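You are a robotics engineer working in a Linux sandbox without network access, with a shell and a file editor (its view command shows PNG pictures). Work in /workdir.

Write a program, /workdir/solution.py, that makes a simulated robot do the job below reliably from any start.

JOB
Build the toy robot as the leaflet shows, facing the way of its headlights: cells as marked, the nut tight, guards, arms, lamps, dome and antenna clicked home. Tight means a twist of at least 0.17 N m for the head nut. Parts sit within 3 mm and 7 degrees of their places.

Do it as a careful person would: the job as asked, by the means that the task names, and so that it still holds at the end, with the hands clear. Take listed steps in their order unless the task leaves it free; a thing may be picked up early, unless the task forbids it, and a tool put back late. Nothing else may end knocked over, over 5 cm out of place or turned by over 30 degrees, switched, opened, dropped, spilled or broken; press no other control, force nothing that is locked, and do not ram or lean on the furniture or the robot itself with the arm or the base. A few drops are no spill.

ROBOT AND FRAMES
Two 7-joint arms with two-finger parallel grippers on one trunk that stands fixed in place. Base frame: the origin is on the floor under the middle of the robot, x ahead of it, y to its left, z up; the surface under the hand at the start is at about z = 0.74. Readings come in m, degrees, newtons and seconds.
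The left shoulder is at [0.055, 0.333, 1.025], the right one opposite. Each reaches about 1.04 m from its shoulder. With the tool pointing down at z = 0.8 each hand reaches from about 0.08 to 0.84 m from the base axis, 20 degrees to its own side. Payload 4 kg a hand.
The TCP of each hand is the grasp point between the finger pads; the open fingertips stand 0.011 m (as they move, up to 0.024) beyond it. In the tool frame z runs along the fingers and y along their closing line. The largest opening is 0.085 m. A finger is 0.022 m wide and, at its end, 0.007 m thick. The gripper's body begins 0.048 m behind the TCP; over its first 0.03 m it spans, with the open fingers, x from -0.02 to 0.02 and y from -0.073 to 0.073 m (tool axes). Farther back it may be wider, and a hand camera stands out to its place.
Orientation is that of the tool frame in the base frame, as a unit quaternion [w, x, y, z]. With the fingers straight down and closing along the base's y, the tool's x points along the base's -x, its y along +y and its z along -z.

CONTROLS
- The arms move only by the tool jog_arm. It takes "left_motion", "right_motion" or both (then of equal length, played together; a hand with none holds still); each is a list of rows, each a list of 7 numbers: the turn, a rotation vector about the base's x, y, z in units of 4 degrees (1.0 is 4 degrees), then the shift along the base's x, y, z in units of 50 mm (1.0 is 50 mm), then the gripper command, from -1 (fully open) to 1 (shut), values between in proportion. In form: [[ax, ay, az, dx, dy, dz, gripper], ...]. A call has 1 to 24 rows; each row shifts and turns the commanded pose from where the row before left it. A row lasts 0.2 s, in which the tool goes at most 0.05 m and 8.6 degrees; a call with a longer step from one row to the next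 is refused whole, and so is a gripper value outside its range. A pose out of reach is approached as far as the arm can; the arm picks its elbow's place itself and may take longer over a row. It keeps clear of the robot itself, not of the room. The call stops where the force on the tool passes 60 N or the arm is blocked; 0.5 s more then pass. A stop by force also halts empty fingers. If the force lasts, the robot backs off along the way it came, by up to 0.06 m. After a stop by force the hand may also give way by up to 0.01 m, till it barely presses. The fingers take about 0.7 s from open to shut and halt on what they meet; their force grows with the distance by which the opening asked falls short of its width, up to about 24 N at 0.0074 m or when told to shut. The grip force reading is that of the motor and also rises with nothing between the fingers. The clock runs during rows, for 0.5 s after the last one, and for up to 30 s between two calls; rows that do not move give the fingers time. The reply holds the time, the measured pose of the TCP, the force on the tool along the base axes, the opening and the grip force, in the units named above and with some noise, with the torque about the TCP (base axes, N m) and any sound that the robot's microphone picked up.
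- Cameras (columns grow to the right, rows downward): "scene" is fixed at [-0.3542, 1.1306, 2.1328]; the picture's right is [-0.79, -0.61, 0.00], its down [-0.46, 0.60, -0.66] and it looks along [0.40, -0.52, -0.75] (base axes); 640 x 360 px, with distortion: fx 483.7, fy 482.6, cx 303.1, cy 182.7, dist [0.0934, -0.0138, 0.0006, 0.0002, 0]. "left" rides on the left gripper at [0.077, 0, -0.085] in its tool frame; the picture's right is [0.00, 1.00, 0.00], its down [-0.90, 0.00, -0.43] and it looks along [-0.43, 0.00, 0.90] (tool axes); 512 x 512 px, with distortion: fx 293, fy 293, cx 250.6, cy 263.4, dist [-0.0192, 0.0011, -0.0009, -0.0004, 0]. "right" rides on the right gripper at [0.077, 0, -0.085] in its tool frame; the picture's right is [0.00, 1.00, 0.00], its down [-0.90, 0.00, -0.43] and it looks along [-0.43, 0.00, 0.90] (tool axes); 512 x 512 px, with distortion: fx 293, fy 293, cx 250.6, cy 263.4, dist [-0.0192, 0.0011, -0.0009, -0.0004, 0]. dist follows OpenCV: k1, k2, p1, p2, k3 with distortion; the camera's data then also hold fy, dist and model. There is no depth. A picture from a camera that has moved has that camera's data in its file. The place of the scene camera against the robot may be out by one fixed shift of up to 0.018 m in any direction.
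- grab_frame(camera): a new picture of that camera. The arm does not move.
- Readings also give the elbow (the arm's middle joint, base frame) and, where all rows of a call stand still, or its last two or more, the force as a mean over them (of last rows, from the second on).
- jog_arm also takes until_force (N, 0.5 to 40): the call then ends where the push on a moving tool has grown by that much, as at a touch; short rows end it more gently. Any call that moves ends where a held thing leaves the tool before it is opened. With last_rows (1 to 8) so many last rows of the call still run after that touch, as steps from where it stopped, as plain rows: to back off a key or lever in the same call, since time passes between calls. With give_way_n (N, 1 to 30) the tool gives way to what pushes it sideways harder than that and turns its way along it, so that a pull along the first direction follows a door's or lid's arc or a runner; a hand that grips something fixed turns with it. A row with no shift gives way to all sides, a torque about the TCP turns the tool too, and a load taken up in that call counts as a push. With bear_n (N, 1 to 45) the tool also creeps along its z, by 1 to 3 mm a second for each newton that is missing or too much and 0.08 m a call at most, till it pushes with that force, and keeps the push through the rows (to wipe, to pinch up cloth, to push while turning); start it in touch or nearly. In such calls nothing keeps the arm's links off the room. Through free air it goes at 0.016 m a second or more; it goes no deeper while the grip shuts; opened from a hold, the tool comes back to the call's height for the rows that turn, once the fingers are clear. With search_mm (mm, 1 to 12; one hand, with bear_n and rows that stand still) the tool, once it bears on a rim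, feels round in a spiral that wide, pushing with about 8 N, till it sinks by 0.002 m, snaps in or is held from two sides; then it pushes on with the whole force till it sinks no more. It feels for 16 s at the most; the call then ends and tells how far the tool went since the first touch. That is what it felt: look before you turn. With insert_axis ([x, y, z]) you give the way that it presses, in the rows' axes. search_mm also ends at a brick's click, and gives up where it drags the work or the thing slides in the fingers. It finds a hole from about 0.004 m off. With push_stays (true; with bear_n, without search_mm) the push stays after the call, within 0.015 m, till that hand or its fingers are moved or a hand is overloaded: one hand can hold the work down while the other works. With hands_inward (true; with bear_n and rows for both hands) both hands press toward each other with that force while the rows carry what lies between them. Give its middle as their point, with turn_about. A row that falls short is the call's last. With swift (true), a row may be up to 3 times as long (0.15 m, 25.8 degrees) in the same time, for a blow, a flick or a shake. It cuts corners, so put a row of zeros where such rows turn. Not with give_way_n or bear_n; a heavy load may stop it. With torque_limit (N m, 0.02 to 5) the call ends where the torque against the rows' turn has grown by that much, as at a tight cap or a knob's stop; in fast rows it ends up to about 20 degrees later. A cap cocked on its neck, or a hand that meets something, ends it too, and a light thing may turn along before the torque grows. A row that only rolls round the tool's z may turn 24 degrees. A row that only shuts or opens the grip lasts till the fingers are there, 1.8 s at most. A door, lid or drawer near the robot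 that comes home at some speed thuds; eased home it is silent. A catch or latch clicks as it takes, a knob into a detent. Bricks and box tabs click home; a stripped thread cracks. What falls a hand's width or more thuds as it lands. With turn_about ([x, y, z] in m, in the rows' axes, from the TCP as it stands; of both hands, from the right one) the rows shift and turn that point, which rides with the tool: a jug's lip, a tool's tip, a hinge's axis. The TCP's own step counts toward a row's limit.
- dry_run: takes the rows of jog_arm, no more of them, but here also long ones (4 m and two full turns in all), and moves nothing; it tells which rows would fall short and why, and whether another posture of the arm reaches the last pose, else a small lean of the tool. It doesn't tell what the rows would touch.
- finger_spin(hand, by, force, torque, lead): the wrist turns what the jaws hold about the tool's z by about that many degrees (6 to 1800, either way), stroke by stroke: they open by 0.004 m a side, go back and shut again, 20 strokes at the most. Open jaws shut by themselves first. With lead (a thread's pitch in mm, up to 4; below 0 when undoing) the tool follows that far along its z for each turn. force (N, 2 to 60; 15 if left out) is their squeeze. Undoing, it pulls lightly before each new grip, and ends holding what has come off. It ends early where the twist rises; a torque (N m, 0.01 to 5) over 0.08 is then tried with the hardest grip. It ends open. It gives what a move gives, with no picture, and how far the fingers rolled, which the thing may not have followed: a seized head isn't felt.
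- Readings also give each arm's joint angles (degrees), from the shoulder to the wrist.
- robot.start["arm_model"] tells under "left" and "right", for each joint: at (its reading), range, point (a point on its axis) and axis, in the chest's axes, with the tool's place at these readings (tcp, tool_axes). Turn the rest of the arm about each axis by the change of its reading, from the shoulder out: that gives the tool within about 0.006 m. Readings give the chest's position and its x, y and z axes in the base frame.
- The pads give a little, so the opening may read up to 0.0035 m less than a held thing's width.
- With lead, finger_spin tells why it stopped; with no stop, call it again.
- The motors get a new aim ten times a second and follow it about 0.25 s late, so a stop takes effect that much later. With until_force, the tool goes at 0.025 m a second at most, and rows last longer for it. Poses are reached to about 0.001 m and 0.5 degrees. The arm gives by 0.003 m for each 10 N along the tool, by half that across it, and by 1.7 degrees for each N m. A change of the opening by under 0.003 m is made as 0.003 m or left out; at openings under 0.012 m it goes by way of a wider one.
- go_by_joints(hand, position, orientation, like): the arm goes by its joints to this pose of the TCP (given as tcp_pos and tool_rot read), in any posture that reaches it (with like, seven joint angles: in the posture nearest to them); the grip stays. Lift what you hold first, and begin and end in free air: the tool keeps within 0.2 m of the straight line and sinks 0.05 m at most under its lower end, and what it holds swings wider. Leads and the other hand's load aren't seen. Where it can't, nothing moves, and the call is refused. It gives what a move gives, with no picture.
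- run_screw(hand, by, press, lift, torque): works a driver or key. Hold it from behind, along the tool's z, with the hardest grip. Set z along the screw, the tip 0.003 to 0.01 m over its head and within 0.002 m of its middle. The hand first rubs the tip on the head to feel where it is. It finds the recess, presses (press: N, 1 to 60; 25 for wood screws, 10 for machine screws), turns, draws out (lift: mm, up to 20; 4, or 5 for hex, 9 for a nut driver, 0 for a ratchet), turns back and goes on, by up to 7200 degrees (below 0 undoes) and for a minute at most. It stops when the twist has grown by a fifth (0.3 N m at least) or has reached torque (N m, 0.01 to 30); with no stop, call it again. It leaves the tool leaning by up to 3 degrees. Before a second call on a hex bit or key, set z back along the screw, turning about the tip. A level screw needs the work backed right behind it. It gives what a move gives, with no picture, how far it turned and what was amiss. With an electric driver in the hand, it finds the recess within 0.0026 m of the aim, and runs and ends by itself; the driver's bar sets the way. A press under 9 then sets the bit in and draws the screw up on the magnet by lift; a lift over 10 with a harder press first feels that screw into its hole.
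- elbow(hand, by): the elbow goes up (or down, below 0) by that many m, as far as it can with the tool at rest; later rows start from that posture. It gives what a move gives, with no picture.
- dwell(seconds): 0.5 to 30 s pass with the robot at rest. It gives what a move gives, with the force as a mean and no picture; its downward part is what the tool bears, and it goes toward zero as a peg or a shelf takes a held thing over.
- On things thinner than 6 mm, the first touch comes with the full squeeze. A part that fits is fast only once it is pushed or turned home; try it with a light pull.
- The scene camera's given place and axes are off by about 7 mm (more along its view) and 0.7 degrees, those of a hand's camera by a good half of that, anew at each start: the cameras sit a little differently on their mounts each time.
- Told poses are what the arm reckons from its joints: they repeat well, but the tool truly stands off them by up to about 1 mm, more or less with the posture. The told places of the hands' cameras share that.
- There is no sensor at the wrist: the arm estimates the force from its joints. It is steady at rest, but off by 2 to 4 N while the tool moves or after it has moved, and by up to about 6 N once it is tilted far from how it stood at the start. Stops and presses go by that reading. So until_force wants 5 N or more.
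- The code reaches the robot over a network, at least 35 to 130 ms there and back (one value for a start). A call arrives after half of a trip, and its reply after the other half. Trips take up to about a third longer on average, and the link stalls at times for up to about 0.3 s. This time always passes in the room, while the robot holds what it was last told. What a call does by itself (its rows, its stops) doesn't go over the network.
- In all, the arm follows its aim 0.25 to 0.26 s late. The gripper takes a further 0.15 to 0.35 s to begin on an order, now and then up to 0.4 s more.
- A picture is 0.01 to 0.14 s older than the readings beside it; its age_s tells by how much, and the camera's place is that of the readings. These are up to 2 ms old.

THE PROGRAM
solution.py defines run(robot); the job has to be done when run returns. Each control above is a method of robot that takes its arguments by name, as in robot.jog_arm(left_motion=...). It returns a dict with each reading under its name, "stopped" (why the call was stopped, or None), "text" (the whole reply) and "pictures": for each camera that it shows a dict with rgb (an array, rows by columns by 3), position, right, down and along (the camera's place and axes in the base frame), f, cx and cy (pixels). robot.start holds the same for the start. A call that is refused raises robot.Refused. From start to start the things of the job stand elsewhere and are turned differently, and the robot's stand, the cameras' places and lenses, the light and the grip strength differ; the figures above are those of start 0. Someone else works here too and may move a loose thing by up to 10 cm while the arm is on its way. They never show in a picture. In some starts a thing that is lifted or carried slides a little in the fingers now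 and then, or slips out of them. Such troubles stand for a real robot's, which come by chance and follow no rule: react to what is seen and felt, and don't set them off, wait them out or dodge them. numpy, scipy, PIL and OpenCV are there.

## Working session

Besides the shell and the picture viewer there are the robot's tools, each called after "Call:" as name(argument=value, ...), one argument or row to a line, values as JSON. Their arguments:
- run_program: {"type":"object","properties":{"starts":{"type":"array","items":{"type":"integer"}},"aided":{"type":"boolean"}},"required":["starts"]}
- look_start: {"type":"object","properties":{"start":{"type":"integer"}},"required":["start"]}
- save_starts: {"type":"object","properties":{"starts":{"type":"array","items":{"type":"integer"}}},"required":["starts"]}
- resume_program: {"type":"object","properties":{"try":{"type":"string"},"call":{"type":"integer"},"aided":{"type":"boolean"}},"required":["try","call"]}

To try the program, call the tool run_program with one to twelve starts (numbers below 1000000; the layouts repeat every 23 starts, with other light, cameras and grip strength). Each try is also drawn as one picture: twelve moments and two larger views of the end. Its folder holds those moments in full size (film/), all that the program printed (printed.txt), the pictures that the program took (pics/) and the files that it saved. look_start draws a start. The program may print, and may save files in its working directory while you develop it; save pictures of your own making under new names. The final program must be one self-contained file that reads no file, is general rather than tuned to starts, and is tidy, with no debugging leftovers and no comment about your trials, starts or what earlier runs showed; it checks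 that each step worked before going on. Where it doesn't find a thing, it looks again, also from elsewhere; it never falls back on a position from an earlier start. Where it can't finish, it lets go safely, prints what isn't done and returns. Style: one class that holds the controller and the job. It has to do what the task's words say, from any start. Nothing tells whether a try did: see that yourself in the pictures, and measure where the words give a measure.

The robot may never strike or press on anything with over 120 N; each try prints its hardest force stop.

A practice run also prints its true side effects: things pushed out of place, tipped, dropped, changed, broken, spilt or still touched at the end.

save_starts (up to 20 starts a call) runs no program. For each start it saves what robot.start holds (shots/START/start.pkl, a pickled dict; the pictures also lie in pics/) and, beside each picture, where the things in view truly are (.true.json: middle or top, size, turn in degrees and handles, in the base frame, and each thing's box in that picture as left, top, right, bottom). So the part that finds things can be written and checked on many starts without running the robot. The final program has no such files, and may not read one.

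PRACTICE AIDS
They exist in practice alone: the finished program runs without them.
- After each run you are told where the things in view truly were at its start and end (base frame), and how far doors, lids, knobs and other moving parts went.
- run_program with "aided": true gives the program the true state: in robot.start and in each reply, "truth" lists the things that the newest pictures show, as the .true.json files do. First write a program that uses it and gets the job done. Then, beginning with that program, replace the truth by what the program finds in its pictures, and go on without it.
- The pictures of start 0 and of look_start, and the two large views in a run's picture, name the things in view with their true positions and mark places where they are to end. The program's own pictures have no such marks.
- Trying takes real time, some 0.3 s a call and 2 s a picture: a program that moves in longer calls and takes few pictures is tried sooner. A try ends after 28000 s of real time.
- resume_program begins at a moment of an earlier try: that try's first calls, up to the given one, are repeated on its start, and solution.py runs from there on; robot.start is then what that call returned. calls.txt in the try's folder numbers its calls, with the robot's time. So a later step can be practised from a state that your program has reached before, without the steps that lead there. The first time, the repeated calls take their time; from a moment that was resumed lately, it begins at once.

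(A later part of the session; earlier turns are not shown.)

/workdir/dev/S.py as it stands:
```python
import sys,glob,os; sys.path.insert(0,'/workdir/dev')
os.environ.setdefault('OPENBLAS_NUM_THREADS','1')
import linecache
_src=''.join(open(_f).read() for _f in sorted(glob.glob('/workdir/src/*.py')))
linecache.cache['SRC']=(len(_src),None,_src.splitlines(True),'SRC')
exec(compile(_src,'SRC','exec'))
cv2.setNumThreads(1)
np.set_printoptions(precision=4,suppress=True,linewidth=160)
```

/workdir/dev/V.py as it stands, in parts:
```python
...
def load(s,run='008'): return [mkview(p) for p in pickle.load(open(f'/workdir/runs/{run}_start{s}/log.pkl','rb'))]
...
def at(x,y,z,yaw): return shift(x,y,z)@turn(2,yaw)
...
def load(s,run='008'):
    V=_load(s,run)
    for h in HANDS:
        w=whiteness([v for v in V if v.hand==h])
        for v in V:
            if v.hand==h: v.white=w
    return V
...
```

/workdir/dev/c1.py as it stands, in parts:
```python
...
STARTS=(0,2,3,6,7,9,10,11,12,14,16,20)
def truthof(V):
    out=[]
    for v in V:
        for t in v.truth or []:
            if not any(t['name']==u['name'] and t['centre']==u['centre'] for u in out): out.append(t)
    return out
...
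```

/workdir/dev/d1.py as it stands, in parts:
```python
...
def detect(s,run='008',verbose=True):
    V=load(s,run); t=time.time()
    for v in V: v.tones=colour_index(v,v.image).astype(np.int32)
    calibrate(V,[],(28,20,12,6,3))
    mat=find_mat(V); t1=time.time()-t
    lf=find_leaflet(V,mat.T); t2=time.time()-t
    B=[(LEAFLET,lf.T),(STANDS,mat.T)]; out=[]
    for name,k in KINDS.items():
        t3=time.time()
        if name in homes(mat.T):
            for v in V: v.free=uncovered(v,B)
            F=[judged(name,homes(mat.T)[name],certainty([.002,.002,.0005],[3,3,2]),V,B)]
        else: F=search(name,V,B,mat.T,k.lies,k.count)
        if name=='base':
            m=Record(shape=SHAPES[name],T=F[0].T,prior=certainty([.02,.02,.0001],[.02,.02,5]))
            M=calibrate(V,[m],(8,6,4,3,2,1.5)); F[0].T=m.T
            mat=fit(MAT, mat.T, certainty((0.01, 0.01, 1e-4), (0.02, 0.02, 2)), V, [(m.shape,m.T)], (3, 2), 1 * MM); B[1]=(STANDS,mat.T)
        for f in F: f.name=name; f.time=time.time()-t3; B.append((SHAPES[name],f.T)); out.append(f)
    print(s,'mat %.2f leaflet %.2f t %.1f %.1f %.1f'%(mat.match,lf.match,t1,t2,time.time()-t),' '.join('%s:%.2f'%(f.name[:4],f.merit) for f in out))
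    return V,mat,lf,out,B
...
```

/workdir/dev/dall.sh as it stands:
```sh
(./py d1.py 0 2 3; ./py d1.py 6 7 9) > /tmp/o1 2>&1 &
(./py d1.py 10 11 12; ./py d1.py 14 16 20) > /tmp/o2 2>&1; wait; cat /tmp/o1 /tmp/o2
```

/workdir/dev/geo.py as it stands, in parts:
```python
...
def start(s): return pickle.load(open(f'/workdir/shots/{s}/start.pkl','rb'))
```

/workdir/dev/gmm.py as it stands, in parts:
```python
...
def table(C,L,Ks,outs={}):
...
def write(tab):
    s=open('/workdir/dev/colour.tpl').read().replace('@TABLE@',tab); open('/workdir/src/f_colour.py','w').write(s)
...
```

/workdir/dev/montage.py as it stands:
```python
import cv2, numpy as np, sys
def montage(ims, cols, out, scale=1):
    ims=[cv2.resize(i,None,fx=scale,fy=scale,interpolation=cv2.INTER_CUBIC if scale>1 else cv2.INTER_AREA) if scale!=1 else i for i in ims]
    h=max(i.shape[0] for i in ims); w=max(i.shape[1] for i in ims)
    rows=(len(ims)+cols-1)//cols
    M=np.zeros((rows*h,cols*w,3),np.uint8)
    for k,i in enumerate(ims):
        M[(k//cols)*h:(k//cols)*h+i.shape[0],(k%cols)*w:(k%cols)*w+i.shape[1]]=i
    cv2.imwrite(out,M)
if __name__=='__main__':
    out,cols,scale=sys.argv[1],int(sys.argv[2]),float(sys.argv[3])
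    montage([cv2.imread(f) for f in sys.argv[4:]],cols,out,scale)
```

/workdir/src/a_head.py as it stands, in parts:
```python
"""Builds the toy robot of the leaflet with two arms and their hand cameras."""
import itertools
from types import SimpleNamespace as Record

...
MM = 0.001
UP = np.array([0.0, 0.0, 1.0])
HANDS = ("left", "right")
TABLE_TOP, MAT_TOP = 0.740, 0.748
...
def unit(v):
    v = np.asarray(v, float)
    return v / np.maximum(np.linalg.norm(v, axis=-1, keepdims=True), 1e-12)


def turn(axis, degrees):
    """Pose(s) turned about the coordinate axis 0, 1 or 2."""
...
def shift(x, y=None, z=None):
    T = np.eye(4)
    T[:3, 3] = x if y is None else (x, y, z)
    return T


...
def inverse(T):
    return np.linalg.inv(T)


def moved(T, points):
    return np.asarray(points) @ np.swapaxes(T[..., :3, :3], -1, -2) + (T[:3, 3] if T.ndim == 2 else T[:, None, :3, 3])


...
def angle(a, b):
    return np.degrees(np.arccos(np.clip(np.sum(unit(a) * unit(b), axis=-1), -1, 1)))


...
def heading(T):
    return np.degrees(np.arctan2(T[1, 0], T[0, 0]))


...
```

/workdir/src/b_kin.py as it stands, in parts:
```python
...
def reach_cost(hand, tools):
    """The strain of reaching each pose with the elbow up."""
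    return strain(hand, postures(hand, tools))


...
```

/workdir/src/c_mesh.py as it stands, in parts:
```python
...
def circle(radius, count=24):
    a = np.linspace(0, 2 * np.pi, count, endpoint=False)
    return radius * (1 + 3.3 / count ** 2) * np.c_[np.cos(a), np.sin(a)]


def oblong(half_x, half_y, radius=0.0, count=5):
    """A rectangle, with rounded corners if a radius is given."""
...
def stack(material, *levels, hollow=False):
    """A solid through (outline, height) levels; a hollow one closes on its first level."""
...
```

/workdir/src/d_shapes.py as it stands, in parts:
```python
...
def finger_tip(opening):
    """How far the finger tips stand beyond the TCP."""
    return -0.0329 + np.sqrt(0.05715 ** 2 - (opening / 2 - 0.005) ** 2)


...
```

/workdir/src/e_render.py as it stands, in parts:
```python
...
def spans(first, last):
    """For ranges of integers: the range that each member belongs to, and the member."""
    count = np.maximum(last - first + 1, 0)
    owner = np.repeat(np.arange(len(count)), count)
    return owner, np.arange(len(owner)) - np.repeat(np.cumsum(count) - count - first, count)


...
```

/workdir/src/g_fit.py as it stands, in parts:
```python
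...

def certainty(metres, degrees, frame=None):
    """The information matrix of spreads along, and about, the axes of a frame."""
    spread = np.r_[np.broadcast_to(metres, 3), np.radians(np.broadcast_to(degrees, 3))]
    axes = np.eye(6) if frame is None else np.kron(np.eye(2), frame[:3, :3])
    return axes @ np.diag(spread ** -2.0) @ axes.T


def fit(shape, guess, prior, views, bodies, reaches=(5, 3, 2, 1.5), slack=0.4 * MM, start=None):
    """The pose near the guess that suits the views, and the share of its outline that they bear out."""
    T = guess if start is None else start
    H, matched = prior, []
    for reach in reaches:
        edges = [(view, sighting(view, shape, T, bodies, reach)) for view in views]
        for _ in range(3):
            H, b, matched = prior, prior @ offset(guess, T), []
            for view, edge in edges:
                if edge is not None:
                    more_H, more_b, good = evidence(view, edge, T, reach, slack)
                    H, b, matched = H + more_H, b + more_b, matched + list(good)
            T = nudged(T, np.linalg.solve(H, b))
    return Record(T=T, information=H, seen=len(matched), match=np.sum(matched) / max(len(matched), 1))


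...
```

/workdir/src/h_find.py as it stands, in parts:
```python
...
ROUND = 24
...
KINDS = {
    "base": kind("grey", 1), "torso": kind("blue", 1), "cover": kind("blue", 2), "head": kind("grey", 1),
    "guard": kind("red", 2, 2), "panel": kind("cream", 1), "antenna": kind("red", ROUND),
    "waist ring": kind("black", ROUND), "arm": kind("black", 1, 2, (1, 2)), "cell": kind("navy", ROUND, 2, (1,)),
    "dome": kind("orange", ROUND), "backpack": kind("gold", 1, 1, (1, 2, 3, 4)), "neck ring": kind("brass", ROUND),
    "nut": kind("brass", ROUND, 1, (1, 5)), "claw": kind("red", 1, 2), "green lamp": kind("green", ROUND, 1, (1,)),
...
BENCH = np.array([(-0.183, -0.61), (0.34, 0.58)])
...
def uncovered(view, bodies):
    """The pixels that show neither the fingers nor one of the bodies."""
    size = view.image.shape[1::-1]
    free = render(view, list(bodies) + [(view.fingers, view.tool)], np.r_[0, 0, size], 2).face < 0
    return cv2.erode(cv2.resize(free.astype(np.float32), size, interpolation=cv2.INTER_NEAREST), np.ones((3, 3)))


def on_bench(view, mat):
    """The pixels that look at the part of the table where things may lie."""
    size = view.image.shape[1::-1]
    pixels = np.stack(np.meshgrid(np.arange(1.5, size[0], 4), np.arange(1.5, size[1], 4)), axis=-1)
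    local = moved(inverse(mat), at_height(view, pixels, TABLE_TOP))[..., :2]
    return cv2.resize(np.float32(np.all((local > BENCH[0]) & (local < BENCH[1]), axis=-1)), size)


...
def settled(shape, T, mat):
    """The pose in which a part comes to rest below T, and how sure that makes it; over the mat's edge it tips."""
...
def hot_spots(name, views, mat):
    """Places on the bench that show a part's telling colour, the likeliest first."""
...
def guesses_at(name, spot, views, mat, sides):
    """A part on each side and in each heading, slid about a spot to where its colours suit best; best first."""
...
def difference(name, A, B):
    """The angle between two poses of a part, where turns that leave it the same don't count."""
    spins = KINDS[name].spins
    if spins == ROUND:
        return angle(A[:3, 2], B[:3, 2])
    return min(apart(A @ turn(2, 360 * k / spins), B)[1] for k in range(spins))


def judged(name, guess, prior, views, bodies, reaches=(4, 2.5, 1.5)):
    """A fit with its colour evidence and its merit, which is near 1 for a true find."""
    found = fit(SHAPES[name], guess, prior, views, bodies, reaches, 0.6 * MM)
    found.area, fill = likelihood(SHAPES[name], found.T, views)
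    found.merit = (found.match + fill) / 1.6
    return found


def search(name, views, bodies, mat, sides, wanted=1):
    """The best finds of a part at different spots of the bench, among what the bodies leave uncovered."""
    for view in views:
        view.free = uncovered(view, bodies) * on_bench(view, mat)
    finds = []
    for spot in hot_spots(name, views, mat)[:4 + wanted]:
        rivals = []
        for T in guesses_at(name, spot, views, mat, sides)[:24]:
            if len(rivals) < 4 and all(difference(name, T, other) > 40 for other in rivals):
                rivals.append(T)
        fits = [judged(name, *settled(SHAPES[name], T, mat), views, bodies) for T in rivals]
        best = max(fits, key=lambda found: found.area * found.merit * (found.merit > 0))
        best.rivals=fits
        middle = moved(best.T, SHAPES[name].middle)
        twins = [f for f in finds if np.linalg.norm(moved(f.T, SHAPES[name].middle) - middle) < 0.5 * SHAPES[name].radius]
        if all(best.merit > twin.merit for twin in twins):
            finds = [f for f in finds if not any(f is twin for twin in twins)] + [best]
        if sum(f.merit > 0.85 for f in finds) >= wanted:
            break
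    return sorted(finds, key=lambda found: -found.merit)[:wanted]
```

```bash
cd /workdir/dev; cat > tr.py <<'E'
from V import *
import gmm as G
C,L=pickle.load(open('lab2.pkl','rb'))
tab=G.table(C,L,dict(mat=1,wood=1,blue=3,navy=2,red=3,green=2,orange=2,gold=3,grey=2,black=2,cream=2,steel=2,brass=3),dict(mat=60,wood=30))
print(tab); G.write(tab)
E
./py tr.py; bash dall.sh
```

```text
    "mat": [(100, -0.3, -0.2, 0, 18, 0.2, 2, -0.3, -0.1, 1.9)],
    "wood": [(100, 0.7, -17, 14, 19, 0.7, 2.6, -1.4, -1, 2.5)],
    "blue": [(4, -78, 54, -27, 23, -0.1, 6.7, -0.3, -2.4, 3.1),
             (27, -74, 47, -23, 25, 0, 8.9, 0.5, -4.6, 3.4),
             (69, -2.6, 58, -27, 21, -2, 7.9, 1.3, -5.1, 2.3)],
    "navy": [(64, -41, 80, -26, 22, 1.7, 5.7, -0.1, -2.5, 2.6),
             (36, -18, 65, -19, 26, -3.2, 8.3, 1.3, -3, 2.2)],
    "red": [(7, -91, -15, 103, 26, 2.2, 4, -3.9, -5.1, 13),
            (53, -52, -7.1, 112, 21, 1.9, 3.8, -3.7, -7.1, 8.3),
            (40, -20, 6, 68, 21, 2.8, 3.9, -11, -12, 9.8)],
    "green": [(64, -58, -68, -91, 21, 1.8, 5, -1.6, 4.9, 6.4),
              (36, -32, -50, -77, 25, 12, 11, 11, 11, 3.5)],
    "orange": [(24, -53, -52, 60, 33, 1.6, 7.8, -1.6, -4.8, 3.4),
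               (76, -43, -71, 70, 23, -2.5, 6.1, -0.5, -2, 3)],
    "gold": [(32, -52, -60, 22, 30, 4.2, 13, -2.6, -3.1, 3),
             (37, -42, -87, 25, 29, -3.1, 8.1, -3, -0.9, 3.4),
             (31, 27, -56, -2.1, 15, 1.6, 9.7, -0.8, -1.8, 5.1)],
    "grey": [(20, -47, 7.4, -2.6, 23, 1.5, 4.5, -0.4, -1.5, 2.4),
             (80, 14, 17, -6.9, 24, 1, 2.4, -0.4, -0.4, 1.8)],
    "black": [(17, -145, -6, 4.9, 29, 2.2, 6.4, -1.1, -1.6, 3.9),
              (83, -89, 9.7, -2.5, 29, 3.1, 3.6, -1.7, -0.6, 2.6)],
    "cream": [(29, -6.8, -5.2, 2, 23, 0.1, 4.3, -0.9, -0.3, 2.9),
              (71, 30, 10, -4.4, 23, 2, 3.1, -1.1, -0.7, 2)],
    "steel": [(43, -41, -2.1, 3.8, 21, 1.8, 6, -0.7, -3.5, 3.2),
              (57, -18, 14, -4.9, 19, 1.4, 3.6, -0.7, -1.4, 2.2)],
    "brass": [(17, -81, -80, 37, 22, -0.2, 7.7, -1.3, 0.1, 7.4),
              (55, -25, -63, 20, 38, 4.3, 6.3, -5.1, -2, 3.3),
              (28, 33, -39, -2.8, 19, 7, 12, -4.9, -5.2, 5.3)],
0 mat 0.65 leaflet 0.49 t 0.9 2.2 12.7 base:0.93 tors:0.99 cove:1.08 head:0.82 guar:1.10 guar:1.01 pane:0.69 ante:0.78 wais:0.96 arm:0.88 arm:0.83 cell:0.95 cell:0.77 dome:1.06 back:1.00 neck:1.00 nut:0.84 claw:0.78 claw:0.77 gree:0.82 red :0.72
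2 mat 0.70 leaflet 0.30 t 0.8 2.1 10.6 base:0.79 tors:0.91 cove:1.09 head:0.92 guar:1.12 guar:1.04 pane:0.67 ante:0.58 wais:1.11 arm:0.99 arm:0.86 cell:1.02 cell:0.90 dome:1.10 back:1.12 neck:0.92 nut:0.96 claw:0.82 claw:0.75 gree:0.61 red :0.98
3 mat 0.75 leaflet 0.55 t 0.8 2.2 11.0 base:0.86 tors:1.00 cove:1.09 head:1.02 guar:1.08 guar:0.65 pane:0.69 ante:0.69 wais:1.08 arm:1.02 arm:0.78 cell:0.95 cell:0.94 dome:1.11 back:0.93 neck:0.96 nut:0.96 claw:0.89 claw:0.74 gree:0.66 red :0.94
6 mat 0.84 leaflet 0.47 t 0.8 2.1 9.4 base:0.90 tors:0.99 cove:1.06 head:0.87 guar:1.08 guar:1.05 pane:0.59 ante:0.73 wais:1.04 arm:1.02 arm:1.02 cell:1.01 cell:0.94 dome:1.10 back:1.06 neck:1.00 nut:0.96 claw:0.87 claw:0.84 gree:0.96 red :0.69
7 mat 0.79 leaflet 0.34 t 0.8 2.2 9.4 base:0.97 tors:0.95 cove:1.12 head:0.90 guar:1.04 guar:0.95 pane:0.51 ante:0.72 wais:1.07 arm:1.03 arm:1.01 cell:0.95 cell:0.91 dome:1.11 back:1.01 neck:0.91 nut:0.95 claw:0.84 claw:0.81 gree:0.95 red :0.90
9 mat 0.68 leaflet 0.34 t 0.9 2.2 9.2 base:0.86 tors:0.91 cove:1.08 head:0.87 guar:1.01 guar:0.99 pane:0.61 ante:0.81 wais:1.07 arm:1.00 arm:0.97 cell:0.99 cell:0.90 dome:1.12 back:1.01 neck:0.86 nut:0.82 claw:0.86 claw:0.84 gree:1.03 red :0.79
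10 mat 0.65 leaflet 0.33 t 0.9 2.3 12.1 base:0.83 tors:0.93 cove:1.02 head:0.89 guar:1.07 guar:1.04 pane:0.59 ante:0.75 wais:1.08 arm:1.05 arm:0.83 cell:0.89 cell:0.82 dome:1.10 back:1.09 neck:0.82 nut:0.77 claw:0.83 claw:0.79 gree:0.89 red :0.82
11 mat 0.64 leaflet 0.26 t 0.8 2.2 9.9 base:0.89 tors:0.87 cove:1.03 head:0.76 guar:1.02 guar:1.01 pane:0.58 ante:0.65 wais:0.99 arm:1.05 arm:0.92 cell:1.01 cell:0.81 dome:1.06 back:1.05 neck:1.01 nut:0.76 claw:0.80 claw:0.74 gree:0.76 red :0.81
12 mat 0.72 leaflet 0.52 t 0.8 2.1 8.9 base:0.94 tors:1.00 cove:1.11 head:0.97 guar:1.09 guar:1.03 pane:0.61 ante:0.66 wais:1.12 arm:1.06 arm:0.96 cell:1.00 cell:0.94 dome:1.14 back:1.10 neck:1.03 nut:0.85 claw:0.82 claw:0.75 gree:0.82 red :1.02
14 mat 0.61 leaflet 0.56 t 0.8 2.1 10.7 base:0.83 tors:0.99 cove:1.02 head:0.99 guar:1.04 guar:0.94 pane:0.81 ante:0.76 wais:1.11 arm:1.01 arm:0.87 cell:0.94 cell:0.83 dome:1.16 back:1.02 neck:1.01 nut:0.86 claw:0.85 claw:0.84 gree:0.94 red :0.96
16 mat 0.62 leaflet 0.42 t 0.8 2.1 9.0 base:0.95 tors:0.98 cove:1.09 head:0.96 guar:1.10 guar:1.04 pane:0.66 ante:0.80 wais:1.09 arm:0.95 arm:0.89 cell:0.95 cell:0.82 dome:1.08 back:0.98 neck:0.80 nut:0.75 claw:0.79 claw:0.78 gree:0.96 red :1.03
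20 mat 0.71 leaflet 0.34 t 0.8 2.1 10.5 base:0.84 tors:0.99 cove:1.06 head:0.86 guar:1.03 guar:1.01 pane:0.64 ante:0.65 wais:1.10 arm:0.92 arm:0.89 cell:0.98 cell:0.92 dome:1.07 back:1.09 neck:0.87 nut:0.97 claw:0.82 claw:0.82 gree:0.96 red :0.97
```

View /workdir/view/d10.png

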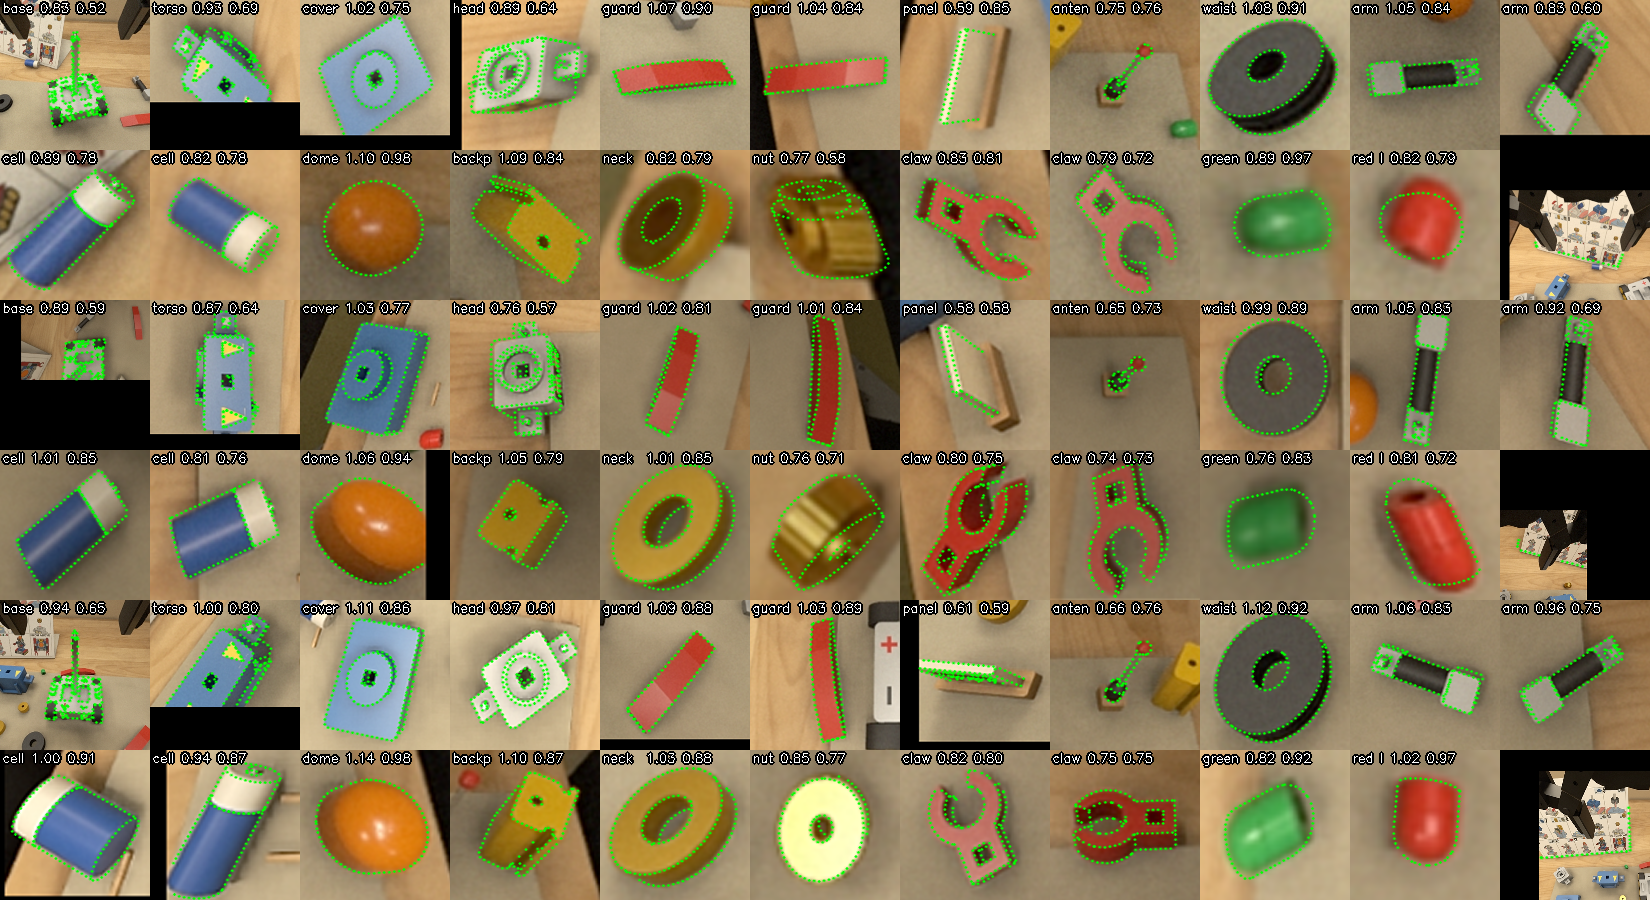

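```bash
cd /workdir/dev; cat > cmp.py <<'E'
from d1 import *
KIND={'robot drive base':'base','round cell':'cell','battery cover':'cover','waist ring':'waist ring','robot torso':'torso','chest panel':'panel','robot backpack':'backpack','neck ring':'neck ring','robot head':'head','robot claw':'claw','track guard':'guard','head nut':'nut','robot arm':'arm'}
E={}
for s in STARTS:
    mat,lf,out,cams=pickle.load(open(f'det{s}.pkl','rb')); tr=truthof([Record(truth=p.get('truth')) for p in pickle.load(open(f'../runs/008_start{s}/log.pkl','rb'))]); bad=[]
    for t in tr:
        if t['name'] not in KIND: continue
        k=KIND[t['name']]; sh=SHAPES[k]
        f=min((f for f in out if f.name==k),key=lambda f:np.linalg.norm(moved(f.T,sh.centre)-t['centre']))
        d=(moved(f.T,sh.centre)-t['centre'])*1000; tilt=angle(f.T[:3,2],UP); sp=KINDS[k].spins
        dy=0 if sp==ROUND or t['tilt']>60 else (heading(f.T)-(t['yaw']-(0 if k=='guard' else 90))+180/sp)%(360/sp)-180/sp
        dt=0 if k=='cell' else tilt-t['tilt']
        E.setdefault(k,[]).append(np.r_[d,dy,dt])
        if np.linalg.norm(d)>2.5 or abs(dy)>4 or abs(dt)>4: bad.append('%s d%s yaw%.0f tilt%.0f/%d'%(k,d.round(1),dy,tilt,t['tilt']))
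    print(s,'lf',(lf.T[:2,3]-mat.T[:2,3]).round(3),round(heading(lf.T)),bad)
for k,e in E.items(): print(k,np.median(e,0).round(1),np.median(np.abs(e-np.median(e,0)),0).round(1))
E
./py cmp.py
```

```text
0 lf [0.245 0.252] 13 ['cell d[-0.7  2.2 -2.4] yaw0 tilt96/7', 'waist ring d[ 0.8  2.2 -1.4] yaw0 tilt10/12', 'head d[ 1.5  2.3 -1.6] yaw1 tilt1/0', 'guard d[1.2 0.5 0.6] yaw-90 tilt1/0', 'guard d[0.4 1.5 1.8] yaw90 tilt0/0', 'nut d[-0.5  0.1  3.5] yaw0 tilt88/0', 'arm d[-0.8 -1.2 -3. ] yaw0 tilt15/14', 'arm d[-1.2 -2.2 -4.4] yaw4 tilt9/4']
2 lf [0.307 0.211] 20 ['claw d[ 0.2 -2.  -1.8] yaw-1 tilt18/19', 'guard d[-0.4 -0.2 -0.5] yaw90 tilt1/0', 'guard d[-0.4 -0.4  0.5] yaw90 tilt1/0']
3 lf [0.256 0.249] -11 ['waist ring d[ 0.5  0.2 -3.3] yaw0 tilt16/17', 'claw d[0.4 0.4 4.2] yaw-0 tilt1/0', 'guard d[-0.3 -0.2  0.6] yaw-90 tilt1/0', 'guard d[-0.3 59.8  0.6] yaw-90 tilt1/0']
6 lf [0.269 0.209] -13 ['neck ring d[-1.8  0.8 -2.1] yaw0 tilt1/0', 'head d[-0.1  1.7 -1.5] yaw-5 tilt11/11', 'guard d[-1.  -0.1  0.6] yaw90 tilt1/0', 'guard d[-1.2 -0.1  0.5] yaw-90 tilt1/0']
7 lf [0.278 0.211] 11 ['guard d[0.8 1.2 0.6] yaw90 tilt1/0', 'guard d[ 0.5 -1.6 -2.2] yaw90 tilt1/0', 'arm d[ 0.4 -0.2 -2.7] yaw1 tilt4/3']
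9 lf [0.296 0.215] 16 ['cell d[ 1.8  2.4 -2.9] yaw0 tilt101/12', 'waist ring d[ 2.   0.8 -1.4] yaw0 tilt13/15', 'torso d[ 2.6 -1.   0.3] yaw-0 tilt0/0', 'neck ring d[ 2.8  1.2 -0.6] yaw0 tilt20/19', 'head d[ 4.7  3.2 -4.7] yaw-2 tilt2/0', 'claw d[2.9 0.7 1.5] yaw-2 tilt11/12', 'guard d[ 0.8 -0.4  0.4] yaw90 tilt1/0', 'guard d[ 0.7 -1.3  0.3] yaw-90 tilt1/0']
10 lf [0.286 0.273] -16 ['head d[0.4 1.  0.1] yaw179 tilt9/10', 'guard d[1.2 0.2 0.6] yaw90 tilt1/0', 'guard d[ 1.6 -0.5  0.3] yaw90 tilt1/0', 'arm d[ 4.3 -2.6 -4.6] yaw-1 tilt7/5']
11 lf [0.308 0.179] -20 ['cover d[ 0.8  1.5 -2.4] yaw-0 tilt14/14', 'head d[ 2.4  0.8 -3.2] yaw0 tilt13/13', 'guard d[-1.  -0.7 -2. ] yaw-89 tilt13/14', 'guard d[0.4 0.4 0.4] yaw90 tilt0/0', 'nut d[ 3.3 -2.2  0.6] yaw0 tilt87/90']
12 lf [0.208 0.32 ] 5 ['guard d[ 0.5 -0.7  0.5] yaw90 tilt1/0', 'guard d[ 0.6 -0.3  1.1] yaw89 tilt15/16']
14 lf [0.242 0.248] 4 ['cell d[ 0.2  1.  -2.3] yaw0 tilt73/16', 'guard d[-0.1 -0.7 -0.1] yaw-90 tilt2/0', 'guard d[ 0.6 -0.9  0.6] yaw90 tilt1/0']
16 lf [0.293 0.188] -9 ['guard d[2.  0.1 0.6] yaw-90 tilt0/0', 'guard d[ 1.3 -0.9 -0.8] yaw90 tilt30/30', 'nut d[4.1 0.3 0.6] yaw0 tilt88/90', 'arm d[ 3.4  0.2 -3.5] yaw-1 tilt85/0']
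20 lf [0.285 0.222] 16 ['guard d[-0.1  1.3  1.6] yaw-90 tilt1/0', 'guard d[1.  0.8 0.5] yaw90 tilt1/0', 'arm d[-0.  -1.  -2.7] yaw0 tilt5/3', 'arm d[ 1.9 -0.7 -1.9] yaw1 tilt9/8']
base [ 0.7 -0.3  0.  -0.   0.2] [0.5 0.6 0.3 0.1 0.1]
cell [ 0.5  0.2 -0.1  0.   0. ] [0.8 0.5 0.1 0.  0. ]
cover [ 0.5  0.1 -0.1 -0.1  0.3] [0.5 0.3 0.1 0.3 0.1]
waist ring [ 0.7  0.1 -0.   0.   0.4] [0.6 0.7 0.2 0.  0.7]
torso [ 0.6 -0.   0.2 -0.   0.2] [0.4 0.8 0.1 0.1 0.1]
panel [ 0.8  0.1  0.1 -0.1  0.6] [0.7 0.7 0.1 0.1 0.1]
backpack [ 0.5 -0.6 -0.  -0.2  0.5] [0.8 0.5 0.1 0.3 0.3]
neck ring [ 0.7  0.3 -0.2  0.   0.6] [0.6 0.7 0.1 0.  0.6]
head [ 1.   0.9 -0.6 -0.2  0.5] [0.7 1.  0.6 0.3 0.3]
claw [ 0.7 -0.2  0.1 -0.1  0.7] [0.4 0.7 0.2 0.2 0.3]
guard [ 0.5 -0.2  0.5 89.5  0.6] [0.6 0.4 0.1 0.3 0.1]
nut [ 0.6 -0.2  0.   0.   0.6] [0.7 0.3 0.1 0.  0.4]
arm [ 0.5 -0.9 -1.  -0.   0.7] [0.7 0.5 1.5 0.5 0.6]
```

```bash
cd /workdir; ls runs runs/001*; head -c 1500 runs/001*/calls.txt; echo; grep -i -m5 "sound\|thud\|click" runs/*/printed.txt runs/*/calls.txt | head; cd dev; cat > /tmp/a.py <<'E'
from d1 import *
d=pickle.load(open('/workdir/shots/0/start.pkl','rb')); print([k for k in d])
for i,p in enumerate(pickle.load(open('../runs/008_start3/log.pkl','rb'))):
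    print(i,[t['centre'] for t in p['truth'] if 'guard' in t['name']])
E
./py /tmp/a.py
```

```text
runs:
003_start0
004_start1
005_start1
006_start1
007_start23
007_start25
007_start26
007_start27
008_start0
008_start10
008_start11
008_start12
008_start14
008_start16
008_start2
008_start20
008_start3
008_start6
008_start7
008_start9

['stopped', 'text', 'time', 'left_tcp_pos', 'left_tool_rot', 'left_contact_force', 'left_ft_torque', 'left_grip_width', 'left_finger_force', 'left_joint angles', 'left_elbow', 'right_tcp_pos', 'right_tool_rot', 'right_contact_force', 'right_ft_torque', 'right_grip_width', 'right_finger_force', 'right_joint angles', 'right_elbow', 'chest position', 'chest axes', 'pictures', 'arm_model']
0 [[0.588, -0.14, 0.754], [0.588, -0.2, 0.754]]
1 [[0.588, -0.14, 0.754], [0.588, -0.2, 0.754]]
2 [[0.588, -0.14, 0.754], [0.588, -0.2, 0.754]]
3 [[0.588, -0.14, 0.754], [0.588, -0.2, 0.754]]
4 [[0.588, -0.14, 0.754], [0.588, -0.2, 0.754]]
5 [[0.588, -0.14, 0.754], [0.588, -0.2, 0.754]]
6 [[0.588, -0.14, 0.754], [0.588, -0.2, 0.754]]
7 [[0.588, -0.14, 0.754], [0.588, -0.2, 0.754]]
8 [[0.588, -0.14, 0.754], [0.588, -0.2, 0.754]]
9 [[0.588, -0.14, 0.754], [0.588, -0.2, 0.754]]ls: cannot access 'runs/001*': No such file or directory
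head: cannot open 'runs/001*/calls.txt' for reading: No such file or directory
```

```bash
cd /workdir/dev; python - <<'E'
s=open('../src/h_find.py').read()
a=s.index('def search(')
s=s[:a]+'''def identify(name, spot, views, bodies, mat, sides, known=()):
    """The pose at a spot that the views bear out best; their uncovered pixels must be marked."""
    rivals = list(known)
    for T in guesses_at(name, spot, views, mat, sides)[:30]:
        if len(rivals) < 5 and all(difference(name, T, other) > 35 for other in rivals):
            rivals.append(T)
    fits = [judged(name, *settled(SHAPES[name], T, mat), views, bodies) for T in rivals]
    return max(fits, key=lambda found: max(found.area, 0) * found.merit ** 2)


def mark_free(views, bodies, mat):
    for view in views:
        view.free = uncovered(view, bodies) * on_bench(view, mat)


def search(name, views, bodies, mat, sides):
    """The best find of a part anywhere on the bench, among what the bodies leave uncovered."""
    mark_free(views, bodies, mat)
    best = Record(merit=0)
    for spot in hot_spots(name, views, mat)[:5]:
        if best.merit < 0.85:
            best = max(best, identify(name, spot, views, bodies, mat, sides), key=lambda found: found.merit)
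    return best
'''
open('../src/h_find.py','w').write(s)
s=open('d1.py').read()
s=s.replace("for name,k in KINDS.items():","for name,k in [(n,k) for n,k in KINDS.items() for _ in range(k.count)]:").replace("F=search(name,V,B,mat.T,k.lies,k.count)","F=[search(name,V,B,mat.T,k.lies)]")
open('d1.py','w').write(s)
s=open('../src/g_fit.py').read()
a=s.index('def certainty'); b=s.index('def fit(')
s=s[:a]+'''def certainty(metres, degrees, frame=None, lever=np.zeros(3)):
    """The information matrix of spreads along, and about, the axes of a frame at the end of a lever."""
    spread = np.r_[np.broadcast_to(metres, 3), np.radians(np.broadcast_to(degrees, 3))]
    carried = np.eye(6)
    carried[:3, 3:] = np.cross(np.eye(3), lever).T
    carried = carried if frame is None else np.kron(np.eye(2), frame[:3, :3].T) @ carried
    return carried.T @ np.diag(spread ** -2.0) @ carried


'''+s[b:]
open('../src/g_fit.py','w').write(s)
s=open('../src/a_head.py').read()
s=s.replace("import itertools\n","import functools\nimport itertools\n")
open('../src/a_head.py','w').write(s)
E
cat > ../src/i_room.py <<'E'


# ---------------------------------------------------------------- room for the hand

RELIEF_STEP, RELIEF_LOW, RELIEF_SIZE = 1.5 * MM, np.array([-0.05, -0.8]), (760, 1150)
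MARGINS = ((1.5, 1.2), (4.5, 1.8), (9.0, 2.5), (18.0, 6.0))
FINGER_FINES, BODY_FINES = (np.inf, 0.7, 0.2, 0.0), (np.inf, np.inf, 0.8, 0.3)


def relief_cells(points):
    cells = ((points[..., :2] - RELIEF_LOW.astype(np.float32)) / RELIEF_STEP + 0.5).astype(np.int32)
    return np.ravel_multi_index((cells[..., 0], cells[..., 1]), RELIEF_SIZE, mode="clip")


def relief(mat, bodies, posts=()):
    """The height of all that stands about, once for each margin (sideways, upwards); posts are circles to keep out of."""
    heights = np.full(RELIEF_SIZE, TABLE_TOP, np.float32)
    pixel = lambda points: np.round((np.asarray(points)[..., :2] - RELIEF_LOW) / RELIEF_STEP).astype(np.int32)[..., ::-1].copy()
    wall = oblong(1500, 500) - (0, 500 - BENCH[0, 1] / MM)
    for corners, height in ((oblong(*MAT_HALF), MAT_TOP), (wall, 2.0)):
        cv2.fillConvexPoly(heights, pixel(moved(mat, np.c_[corners * MM, np.zeros(4)])), height)
    for centre, radius in posts:
        cv2.circle(heights, pixel(centre).tolist(), int(radius / RELIEF_STEP), 2.0, -1)
    points = np.concatenate([moved(T, shape.cloud) for shape, T in bodies])
    np.maximum.at(heights.reshape(-1), relief_cells(points), points[:, 2].astype(np.float32))
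    disc = lambda radius: cv2.getStructuringElement(cv2.MORPH_ELLIPSE, (2 * round(radius * MM / RELIEF_STEP) + 1,) * 2)
    return [cv2.dilate(heights, disc(sideways)) + upwards * MM for sideways, upwards in MARGINS]


def hand_boxes(narrow, wide):
    """Boxes (x, y, z ranges in mm, the side of +y) that hold the fingers, and the rest, between two openings."""
    near, far, tip = narrow / MM / 2, wide / MM / 2, finger_tip(narrow) / MM
    fingers = [((-11, 11), (near, far + 6.7), (tip - 37.5, tip)), ((-9, 9), (far + 6, far + 13), (tip - 38, tip - 6))]
    body = [((-19, 19), (near, far + 30), (tip - 56, tip - 38)), ((-20, 20), (0, max(58, far + 32)), (-98, -48)),
            ((-37, 37), (0, 30), (-180, -95)), ((-55, -37), (0, 15), (-120, -79)), ((37, 97), (0, 15), (-115, -80)),
            ((0, 80), (0, 47), (-158, -135)), ((-44, 44), (0, 44), (-350, -180))]
    return np.array(fingers), np.array(body)


def box_points(boxes, spacings):
    """Points all over the boxes and their mirror images."""
    points = []
    for box, spacing in zip(boxes, spacings):
        grid = np.stack(np.meshgrid(*[np.linspace(*ends, int(np.ptp(ends) / spacing) + 2) for ends in box]), -1).reshape(-1, 3)
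        points.append(grid[np.any((grid[..., None] == box) & (box != 0), axis=(1, 2))])
    points = np.concatenate(points)
    return np.float32(np.r_[points, points * (1, -1, 1)] * MM)


@functools.cache
def hand_probes(narrow, wide):
    """Point sets of the hand with their fines; the first sets are few, to refuse most poses quickly."""
    fingers, body = hand_boxes(narrow, wide)
    fingers, body = box_points(fingers, (6, 8)), box_points(body, (13, 14, 16, 14, 14, 18, 32))
    return [(fingers[::7], FINGER_FINES[:1]), (body[::11], BODY_FINES[:2]), (fingers, FINGER_FINES), (body, BODY_FINES)]


def crowding(maps, probes, tools):
    """The fines for tool poses that come near to something; infinite where they touch it."""
    cost = np.zeros(len(tools))
    for points, fines in probes:
        alive = np.flatnonzero(np.isfinite(cost))
        for chunk in np.array_split(alive, 1 + len(alive) * len(points) // 200000):
            world = moved(np.float32(tools[chunk]), points)
            cells = relief_cells(world)
            for heights, fine in zip(maps, fines):
                cost[chunk] += np.where(np.any(world[..., 2] < heights.take(cells), axis=1), fine, 0)
    return cost


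# ---------------------------------------------------------------- ways to hold a part

def pinch(axis, width, spans, cost=0.0):
    """Pads that close along an axis on a patch, given by its ranges (mm) along the two other axes."""
    ranges = [*spans[:axis], (0, 0), *spans[axis:]]
    patch = np.stack(np.meshgrid(*[np.linspace(*ends, int(np.ptp(ends) / 2) + 1) for ends in ranges]), -1).reshape(-1, 3)
    frame = shift(patch.mean(0) * MM) @ (turn(2, 90), np.eye(4), turn(0, 90))[axis]
    return Record(frame=frame, width=width * MM, patch=moved(inverse(frame), patch * MM), cost=cost)


def rolled(grip, degrees, cost):
    """The same pinch from another side of something that is round about its x axis."""
    return Record(frame=grip.frame @ turn(0, degrees), width=grip.width, patch=grip.patch, cost=cost)


BELLOWS = pinch(1, 16.8, ((13, 52), (10.4, 10.4)))
PINCHES = {
    "guard": [pinch(1, 23, ((-26, 26), (0, 13)))],
    "cell": [pinch(1, 25.6, ((0, 0), (-24, 22)))],
    "cover": [pinch(0, 66, ((-38, 38), (0, 21)))],
    "waist ring": [pinch(1, 45.5, ((0, 0), (0, 18)))],
    "torso": [pinch(0, 46, ((-34, 34), (51, 68)))],
    "backpack": [pinch(1, 36, ((-6, 6), (0, 50))), pinch(0, 29, ((-14, 14), (0, 50)), 1.0)],
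    "panel": [pinch(0, 4, ((-26, 26), (30, 54)))],
    "neck ring": [pinch(1, 33.4, ((0, 0), (0, 12)))],
    "head": [pinch(0, 46, ((-22, 22), (0, 38)))],
    "nut": [pinch(1, 24.3, ((0, 0), (4, 18)))],
    "arm": [BELLOWS] + [rolled(BELLOWS, a, 0.8) for a in (-90, -70, -20, 20, 70, 90)],
    "claw": [pinch(1, 18, ((-9, 6), (0, 12))), pinch(1, 32, ((22, 22), (0, 12)), 1.0)],
    "antenna": [pinch(1, 13.5, ((0, 0), (12, 28)))],
    "dome": [pinch(1, 41.6, ((0, 0), (0, 21)))],
    "green lamp": [pinch(1, 14.7, ((0, 0), (0, 12)))], "red lamp": [pinch(1, 14.7, ((0, 0), (0, 12)))]}
PINCHES["backpack"][1].frame[0, 3] = 4.5 * MM


def openings(width):
    """How wide the fingers come to a part, and how wide they leave it."""
    return min(width + 11 * MM, 0.085), max(width + 6 * MM, 13 * MM)


@functools.cache
def holds(name, index):
    """Tool poses in a part's frame for one of its pinches, and their costs."""
    grip, shape = PINCHES[name][index], SHAPES[name]
    tip = finger_tip(grip.width)
    fingers, body = hand_boxes(grip.width + 2 * MM, grip.width + 2 * MM)
    boxes = np.r_[fingers + [(-1.5, 1.5), (0, 0), (0, 1.5)], body[:5] + (-4, 4)] * MM
    cloud = shape.cloud[::1 + len(shape.cloud) // 1200]
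    tools, costs = [], []
    for pitch, flip in itertools.product(range(0, 360, 9), (0, 180)[:1 if KINDS[name].spins == ROUND else 2]):
        spun = turn(1, pitch) @ turn(2, flip)
        patch = moved(spun.T, grip.patch)[:, ::2]
        step = max(2 * MM, np.ptp(patch[:, 0]) / 12)
        across = step * np.arange(np.ceil((patch[:, 0].min() - 6 * MM) / step), (patch[:, 0].max() + 6 * MM) / step)
        deep = np.arange(patch[:, 1].min() + 3 * MM, min(patch[:, 1].max() + 5 * MM, patch[:, 1].min() + 45 * MM), 1.5 * MM)
        tips = np.stack(np.meshgrid(across, deep), -1).reshape(-1, 2)
        inside = np.abs(patch - tips[:, None] + (0, 18.75 * MM))
        cover = np.clip(np.min((11 * MM, 18.75 * MM) - inside, axis=2) / (3.5 * MM), 0, 1)
        size = cover.sum(1) * (2 if np.ptp(grip.patch, axis=0)[::2].min() == 0 else 0.3)
        tips, cover, size = tips[size > 3], cover[size > 3], size[size > 3]
        centre = cover @ patch / cover.sum(1, keepdims=True)
        lever = np.linalg.norm(centre - moved(inverse(grip.frame @ spun), shape.middle)[::2], axis=1)
        cost = grip.cost + 8 / size + lever / (40 * MM) + (np.abs(centre[:, 0] - tips[:, 0]) / (9 * MM)) ** 2
        local = moved(inverse(grip.frame @ spun), cloud)
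        places = np.c_[tips[:, 0], np.zeros(len(tips)), tips[:, 1] - tip]
        for box in boxes:
            points = local[(np.abs(local[:, 1]) > box[1, 0]) & (np.abs(local[:, 1]) < box[1, 1])]
            x, z = (points[:, k] - places[:, k:k + 1] for k in (0, 2))
            cost[np.any((x > box[0, 0]) & (x < box[0, 1]) & (z > box[2, 0]) & (z < box[2, 1]), axis=1)] = np.inf
        tools += [grip.frame @ spun @ shift(place) for place in places[cost < 4]]
        costs += list(cost[cost < 4])
    return np.array(tools), np.array(costs)


def alike(name, T):
    """The poses in which a part looks as it does at T; a round one has one with a level y axis."""
    spins = KINDS[name].spins
    start = np.degrees(np.arctan2(T[2, 1], T[2, 0])) if spins == ROUND and abs(T[2, 2]) < 0.998 else 0
    return T @ turn(2, start + np.arange(spins) * 360 / spins)


def way_out(tool):
    """The direction nearest to up in which open fingers slide off what they held."""
    along = UP - 0.15 * tool[..., :3, 2] * (np.abs(tool[..., 2:3, 1]) > 0.7)
    return unit(along - tool[..., :3, 1] * np.sum(along * tool[..., :3, 1], axis=-1, keepdims=True))


def station_costs(maps, tools, width, opening, rise):
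    """For each hand, the cost of standing at each tool pose and of coming down to it from a height."""
    flat = tools.reshape(-1, 4, 4)
    lean = angle(flat[:, :3, 2], -UP)
    costs = np.full((len(HANDS), len(flat)), np.inf)
    alive = np.flatnonzero(lean < 93)
    for k, hand in enumerate(HANDS):
        if k == 0:
            crowd = crowding(maps[None], hand_probes(width, opening), flat[alive])
            alive, crowd = alive[np.isfinite(crowd)], crowd[np.isfinite(crowd)]
        if len(alive):
            ends = np.r_[flat[alive], shift(rise * UP) @ flat[alive]]
            reach = reach_cost(hand, ends).reshape(2, -1)
            near = np.linalg.norm((ends[:len(alive), :3, :] @ [[0, 0], [0, 0], [0, -0.31], [1, 1]])[:, :2] - maps[hand][:, None], axis=1).min(1)
            costs[k, alive] = crowd + reach.sum(0) + 0.4 * (lean[alive] / 30) ** 2 + np.where(near < 0.2, np.inf, 0)
    return costs.reshape((len(HANDS),) + tools.shape[:-2])
E
bash dall.sh > /tmp/o; ./py cmp.py | sed -e 's/.guard d[^a-z]*yaw-*[89][09] tilt[0-9/]*.,* *//g' | head -12; cat > /tmp/a.py <<'E'
from V import *
for n in PINCHES:
    for i in range(len(PINCHES[n])):
        t=time.time(); G,c=holds(n,i); print(n,i,len(G),c.min().round(2),'%.2fs'%(time.time()-t),end='; ')
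print([len(p[0]) for p in hand_probes(.02,.03)])
E
./py /tmp/a.py
```

```text
0 lf [0.245 0.252] 13 ['cell d[-0.7  2.2 -2.4] yaw0 tilt96/7', 'waist ring d[ 0.8  2.2 -1.4] yaw0 tilt10/12', 'head d[ 1.5  2.3 -1.6] yaw1 tilt1/0', 'arm d[-0.8 -1.2 -3. ] yaw0 tilt15/14', 'arm d[-1.2 -2.2 -4.4] yaw4 tilt9/4']
2 lf [0.307 0.211] 20 ['claw d[ 0.2 -2.  -1.8] yaw-1 tilt18/19', ]
3 lf [0.256 0.249] -11 ['waist ring d[ 0.5  0.2 -3.3] yaw0 tilt16/17', 'claw d[0.4 0.4 4.2] yaw-0 tilt1/0', ]
6 lf [0.269 0.209] -13 ['neck ring d[-1.8  0.8 -2.1] yaw0 tilt1/0', 'head d[-0.1  1.7 -1.5] yaw-5 tilt11/11', ]
7 lf [0.278 0.211] 11 ['arm d[ 0.4 -0.2 -2.7] yaw1 tilt4/3']
9 lf [0.296 0.215] 16 ['cell d[ 1.8  2.4 -2.9] yaw0 tilt101/12', 'waist ring d[ 2.   0.8 -1.4] yaw0 tilt13/15', 'torso d[ 2.6 -1.   0.3] yaw-0 tilt0/0', 'neck ring d[ 2.8  1.2 -0.6] yaw0 tilt20/19', 'head d[ 4.7  3.2 -4.7] yaw-2 tilt2/0', 'claw d[2.9 0.7 1.5] yaw-2 tilt11/12', ]
10 lf [0.286 0.273] -16 ['head d[0.4 1.  0.1] yaw179 tilt9/10', 'arm d[ 4.3 -2.6 -4.6] yaw-1 tilt7/5']
11 lf [0.308 0.179] -20 ['cover d[ 0.8  1.5 -2.4] yaw-0 tilt14/14', 'head d[ 2.4  0.8 -3.2] yaw0 tilt13/13', 'nut d[ 3.3 -2.2  0.6] yaw0 tilt87/90']
12 lf [0.208 0.32 ] 5 []
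14 lf [0.242 0.248] 4 ['base d[ 1.3 -0.7  0. ] yaw-180 tilt0/0', 'cell d[-0.   1.8 -1.9] yaw0 tilt73/16', ]
16 lf [0.293 0.188] -9 ['nut d[4.1 0.3 0.6] yaw0 tilt88/90', 'arm d[ 3.4  0.2 -3.5] yaw-1 tilt85/0']
20 lf [0.285 0.222] 16 ['arm d[-0.  -1.  -2.7] yaw0 tilt5/3', 'arm d[ 1.9 -0.7 -1.9] yaw1 tilt9/8']
guard 0 7766 0.4 0.49s; cell 0 6165 0.34 0.12s; cover 0 14178 0.38 0.92s; waist ring 0 3588 0.4 0.06s; torso 0 4950 0.94 0.77s; backpack 0 13226 0.55 0.54s; backpack 1 14940 1.21 0.97s; panel 0 12090 0.55 0.93s; neck ring 0 2160 0.58 0.03s; head 0 16020 0.22 1.09s; nut 0 2632 0.53 0.03s; arm 0 3804 0.38 0.26s; arm 1 924 1.21 0.25s; arm 2 980 1.21 0.23s; arm 3 1084 1.18 0.24s; arm 4 1018 1.22 0.24s; arm 5 1030 1.21 0.25s; arm 6 924 1.21 0.25s; claw 0 3830 0.83 0.16s; claw 1 4208 1.82 0.06s; antenna 0 2588 0.94 0.03s; dome 0 4096 0.5 0.06s; green lamp 0 2160 0.62 0.02s; red lamp 0 2160 0.62 0.02s; [43, 78, 300, 858]
```

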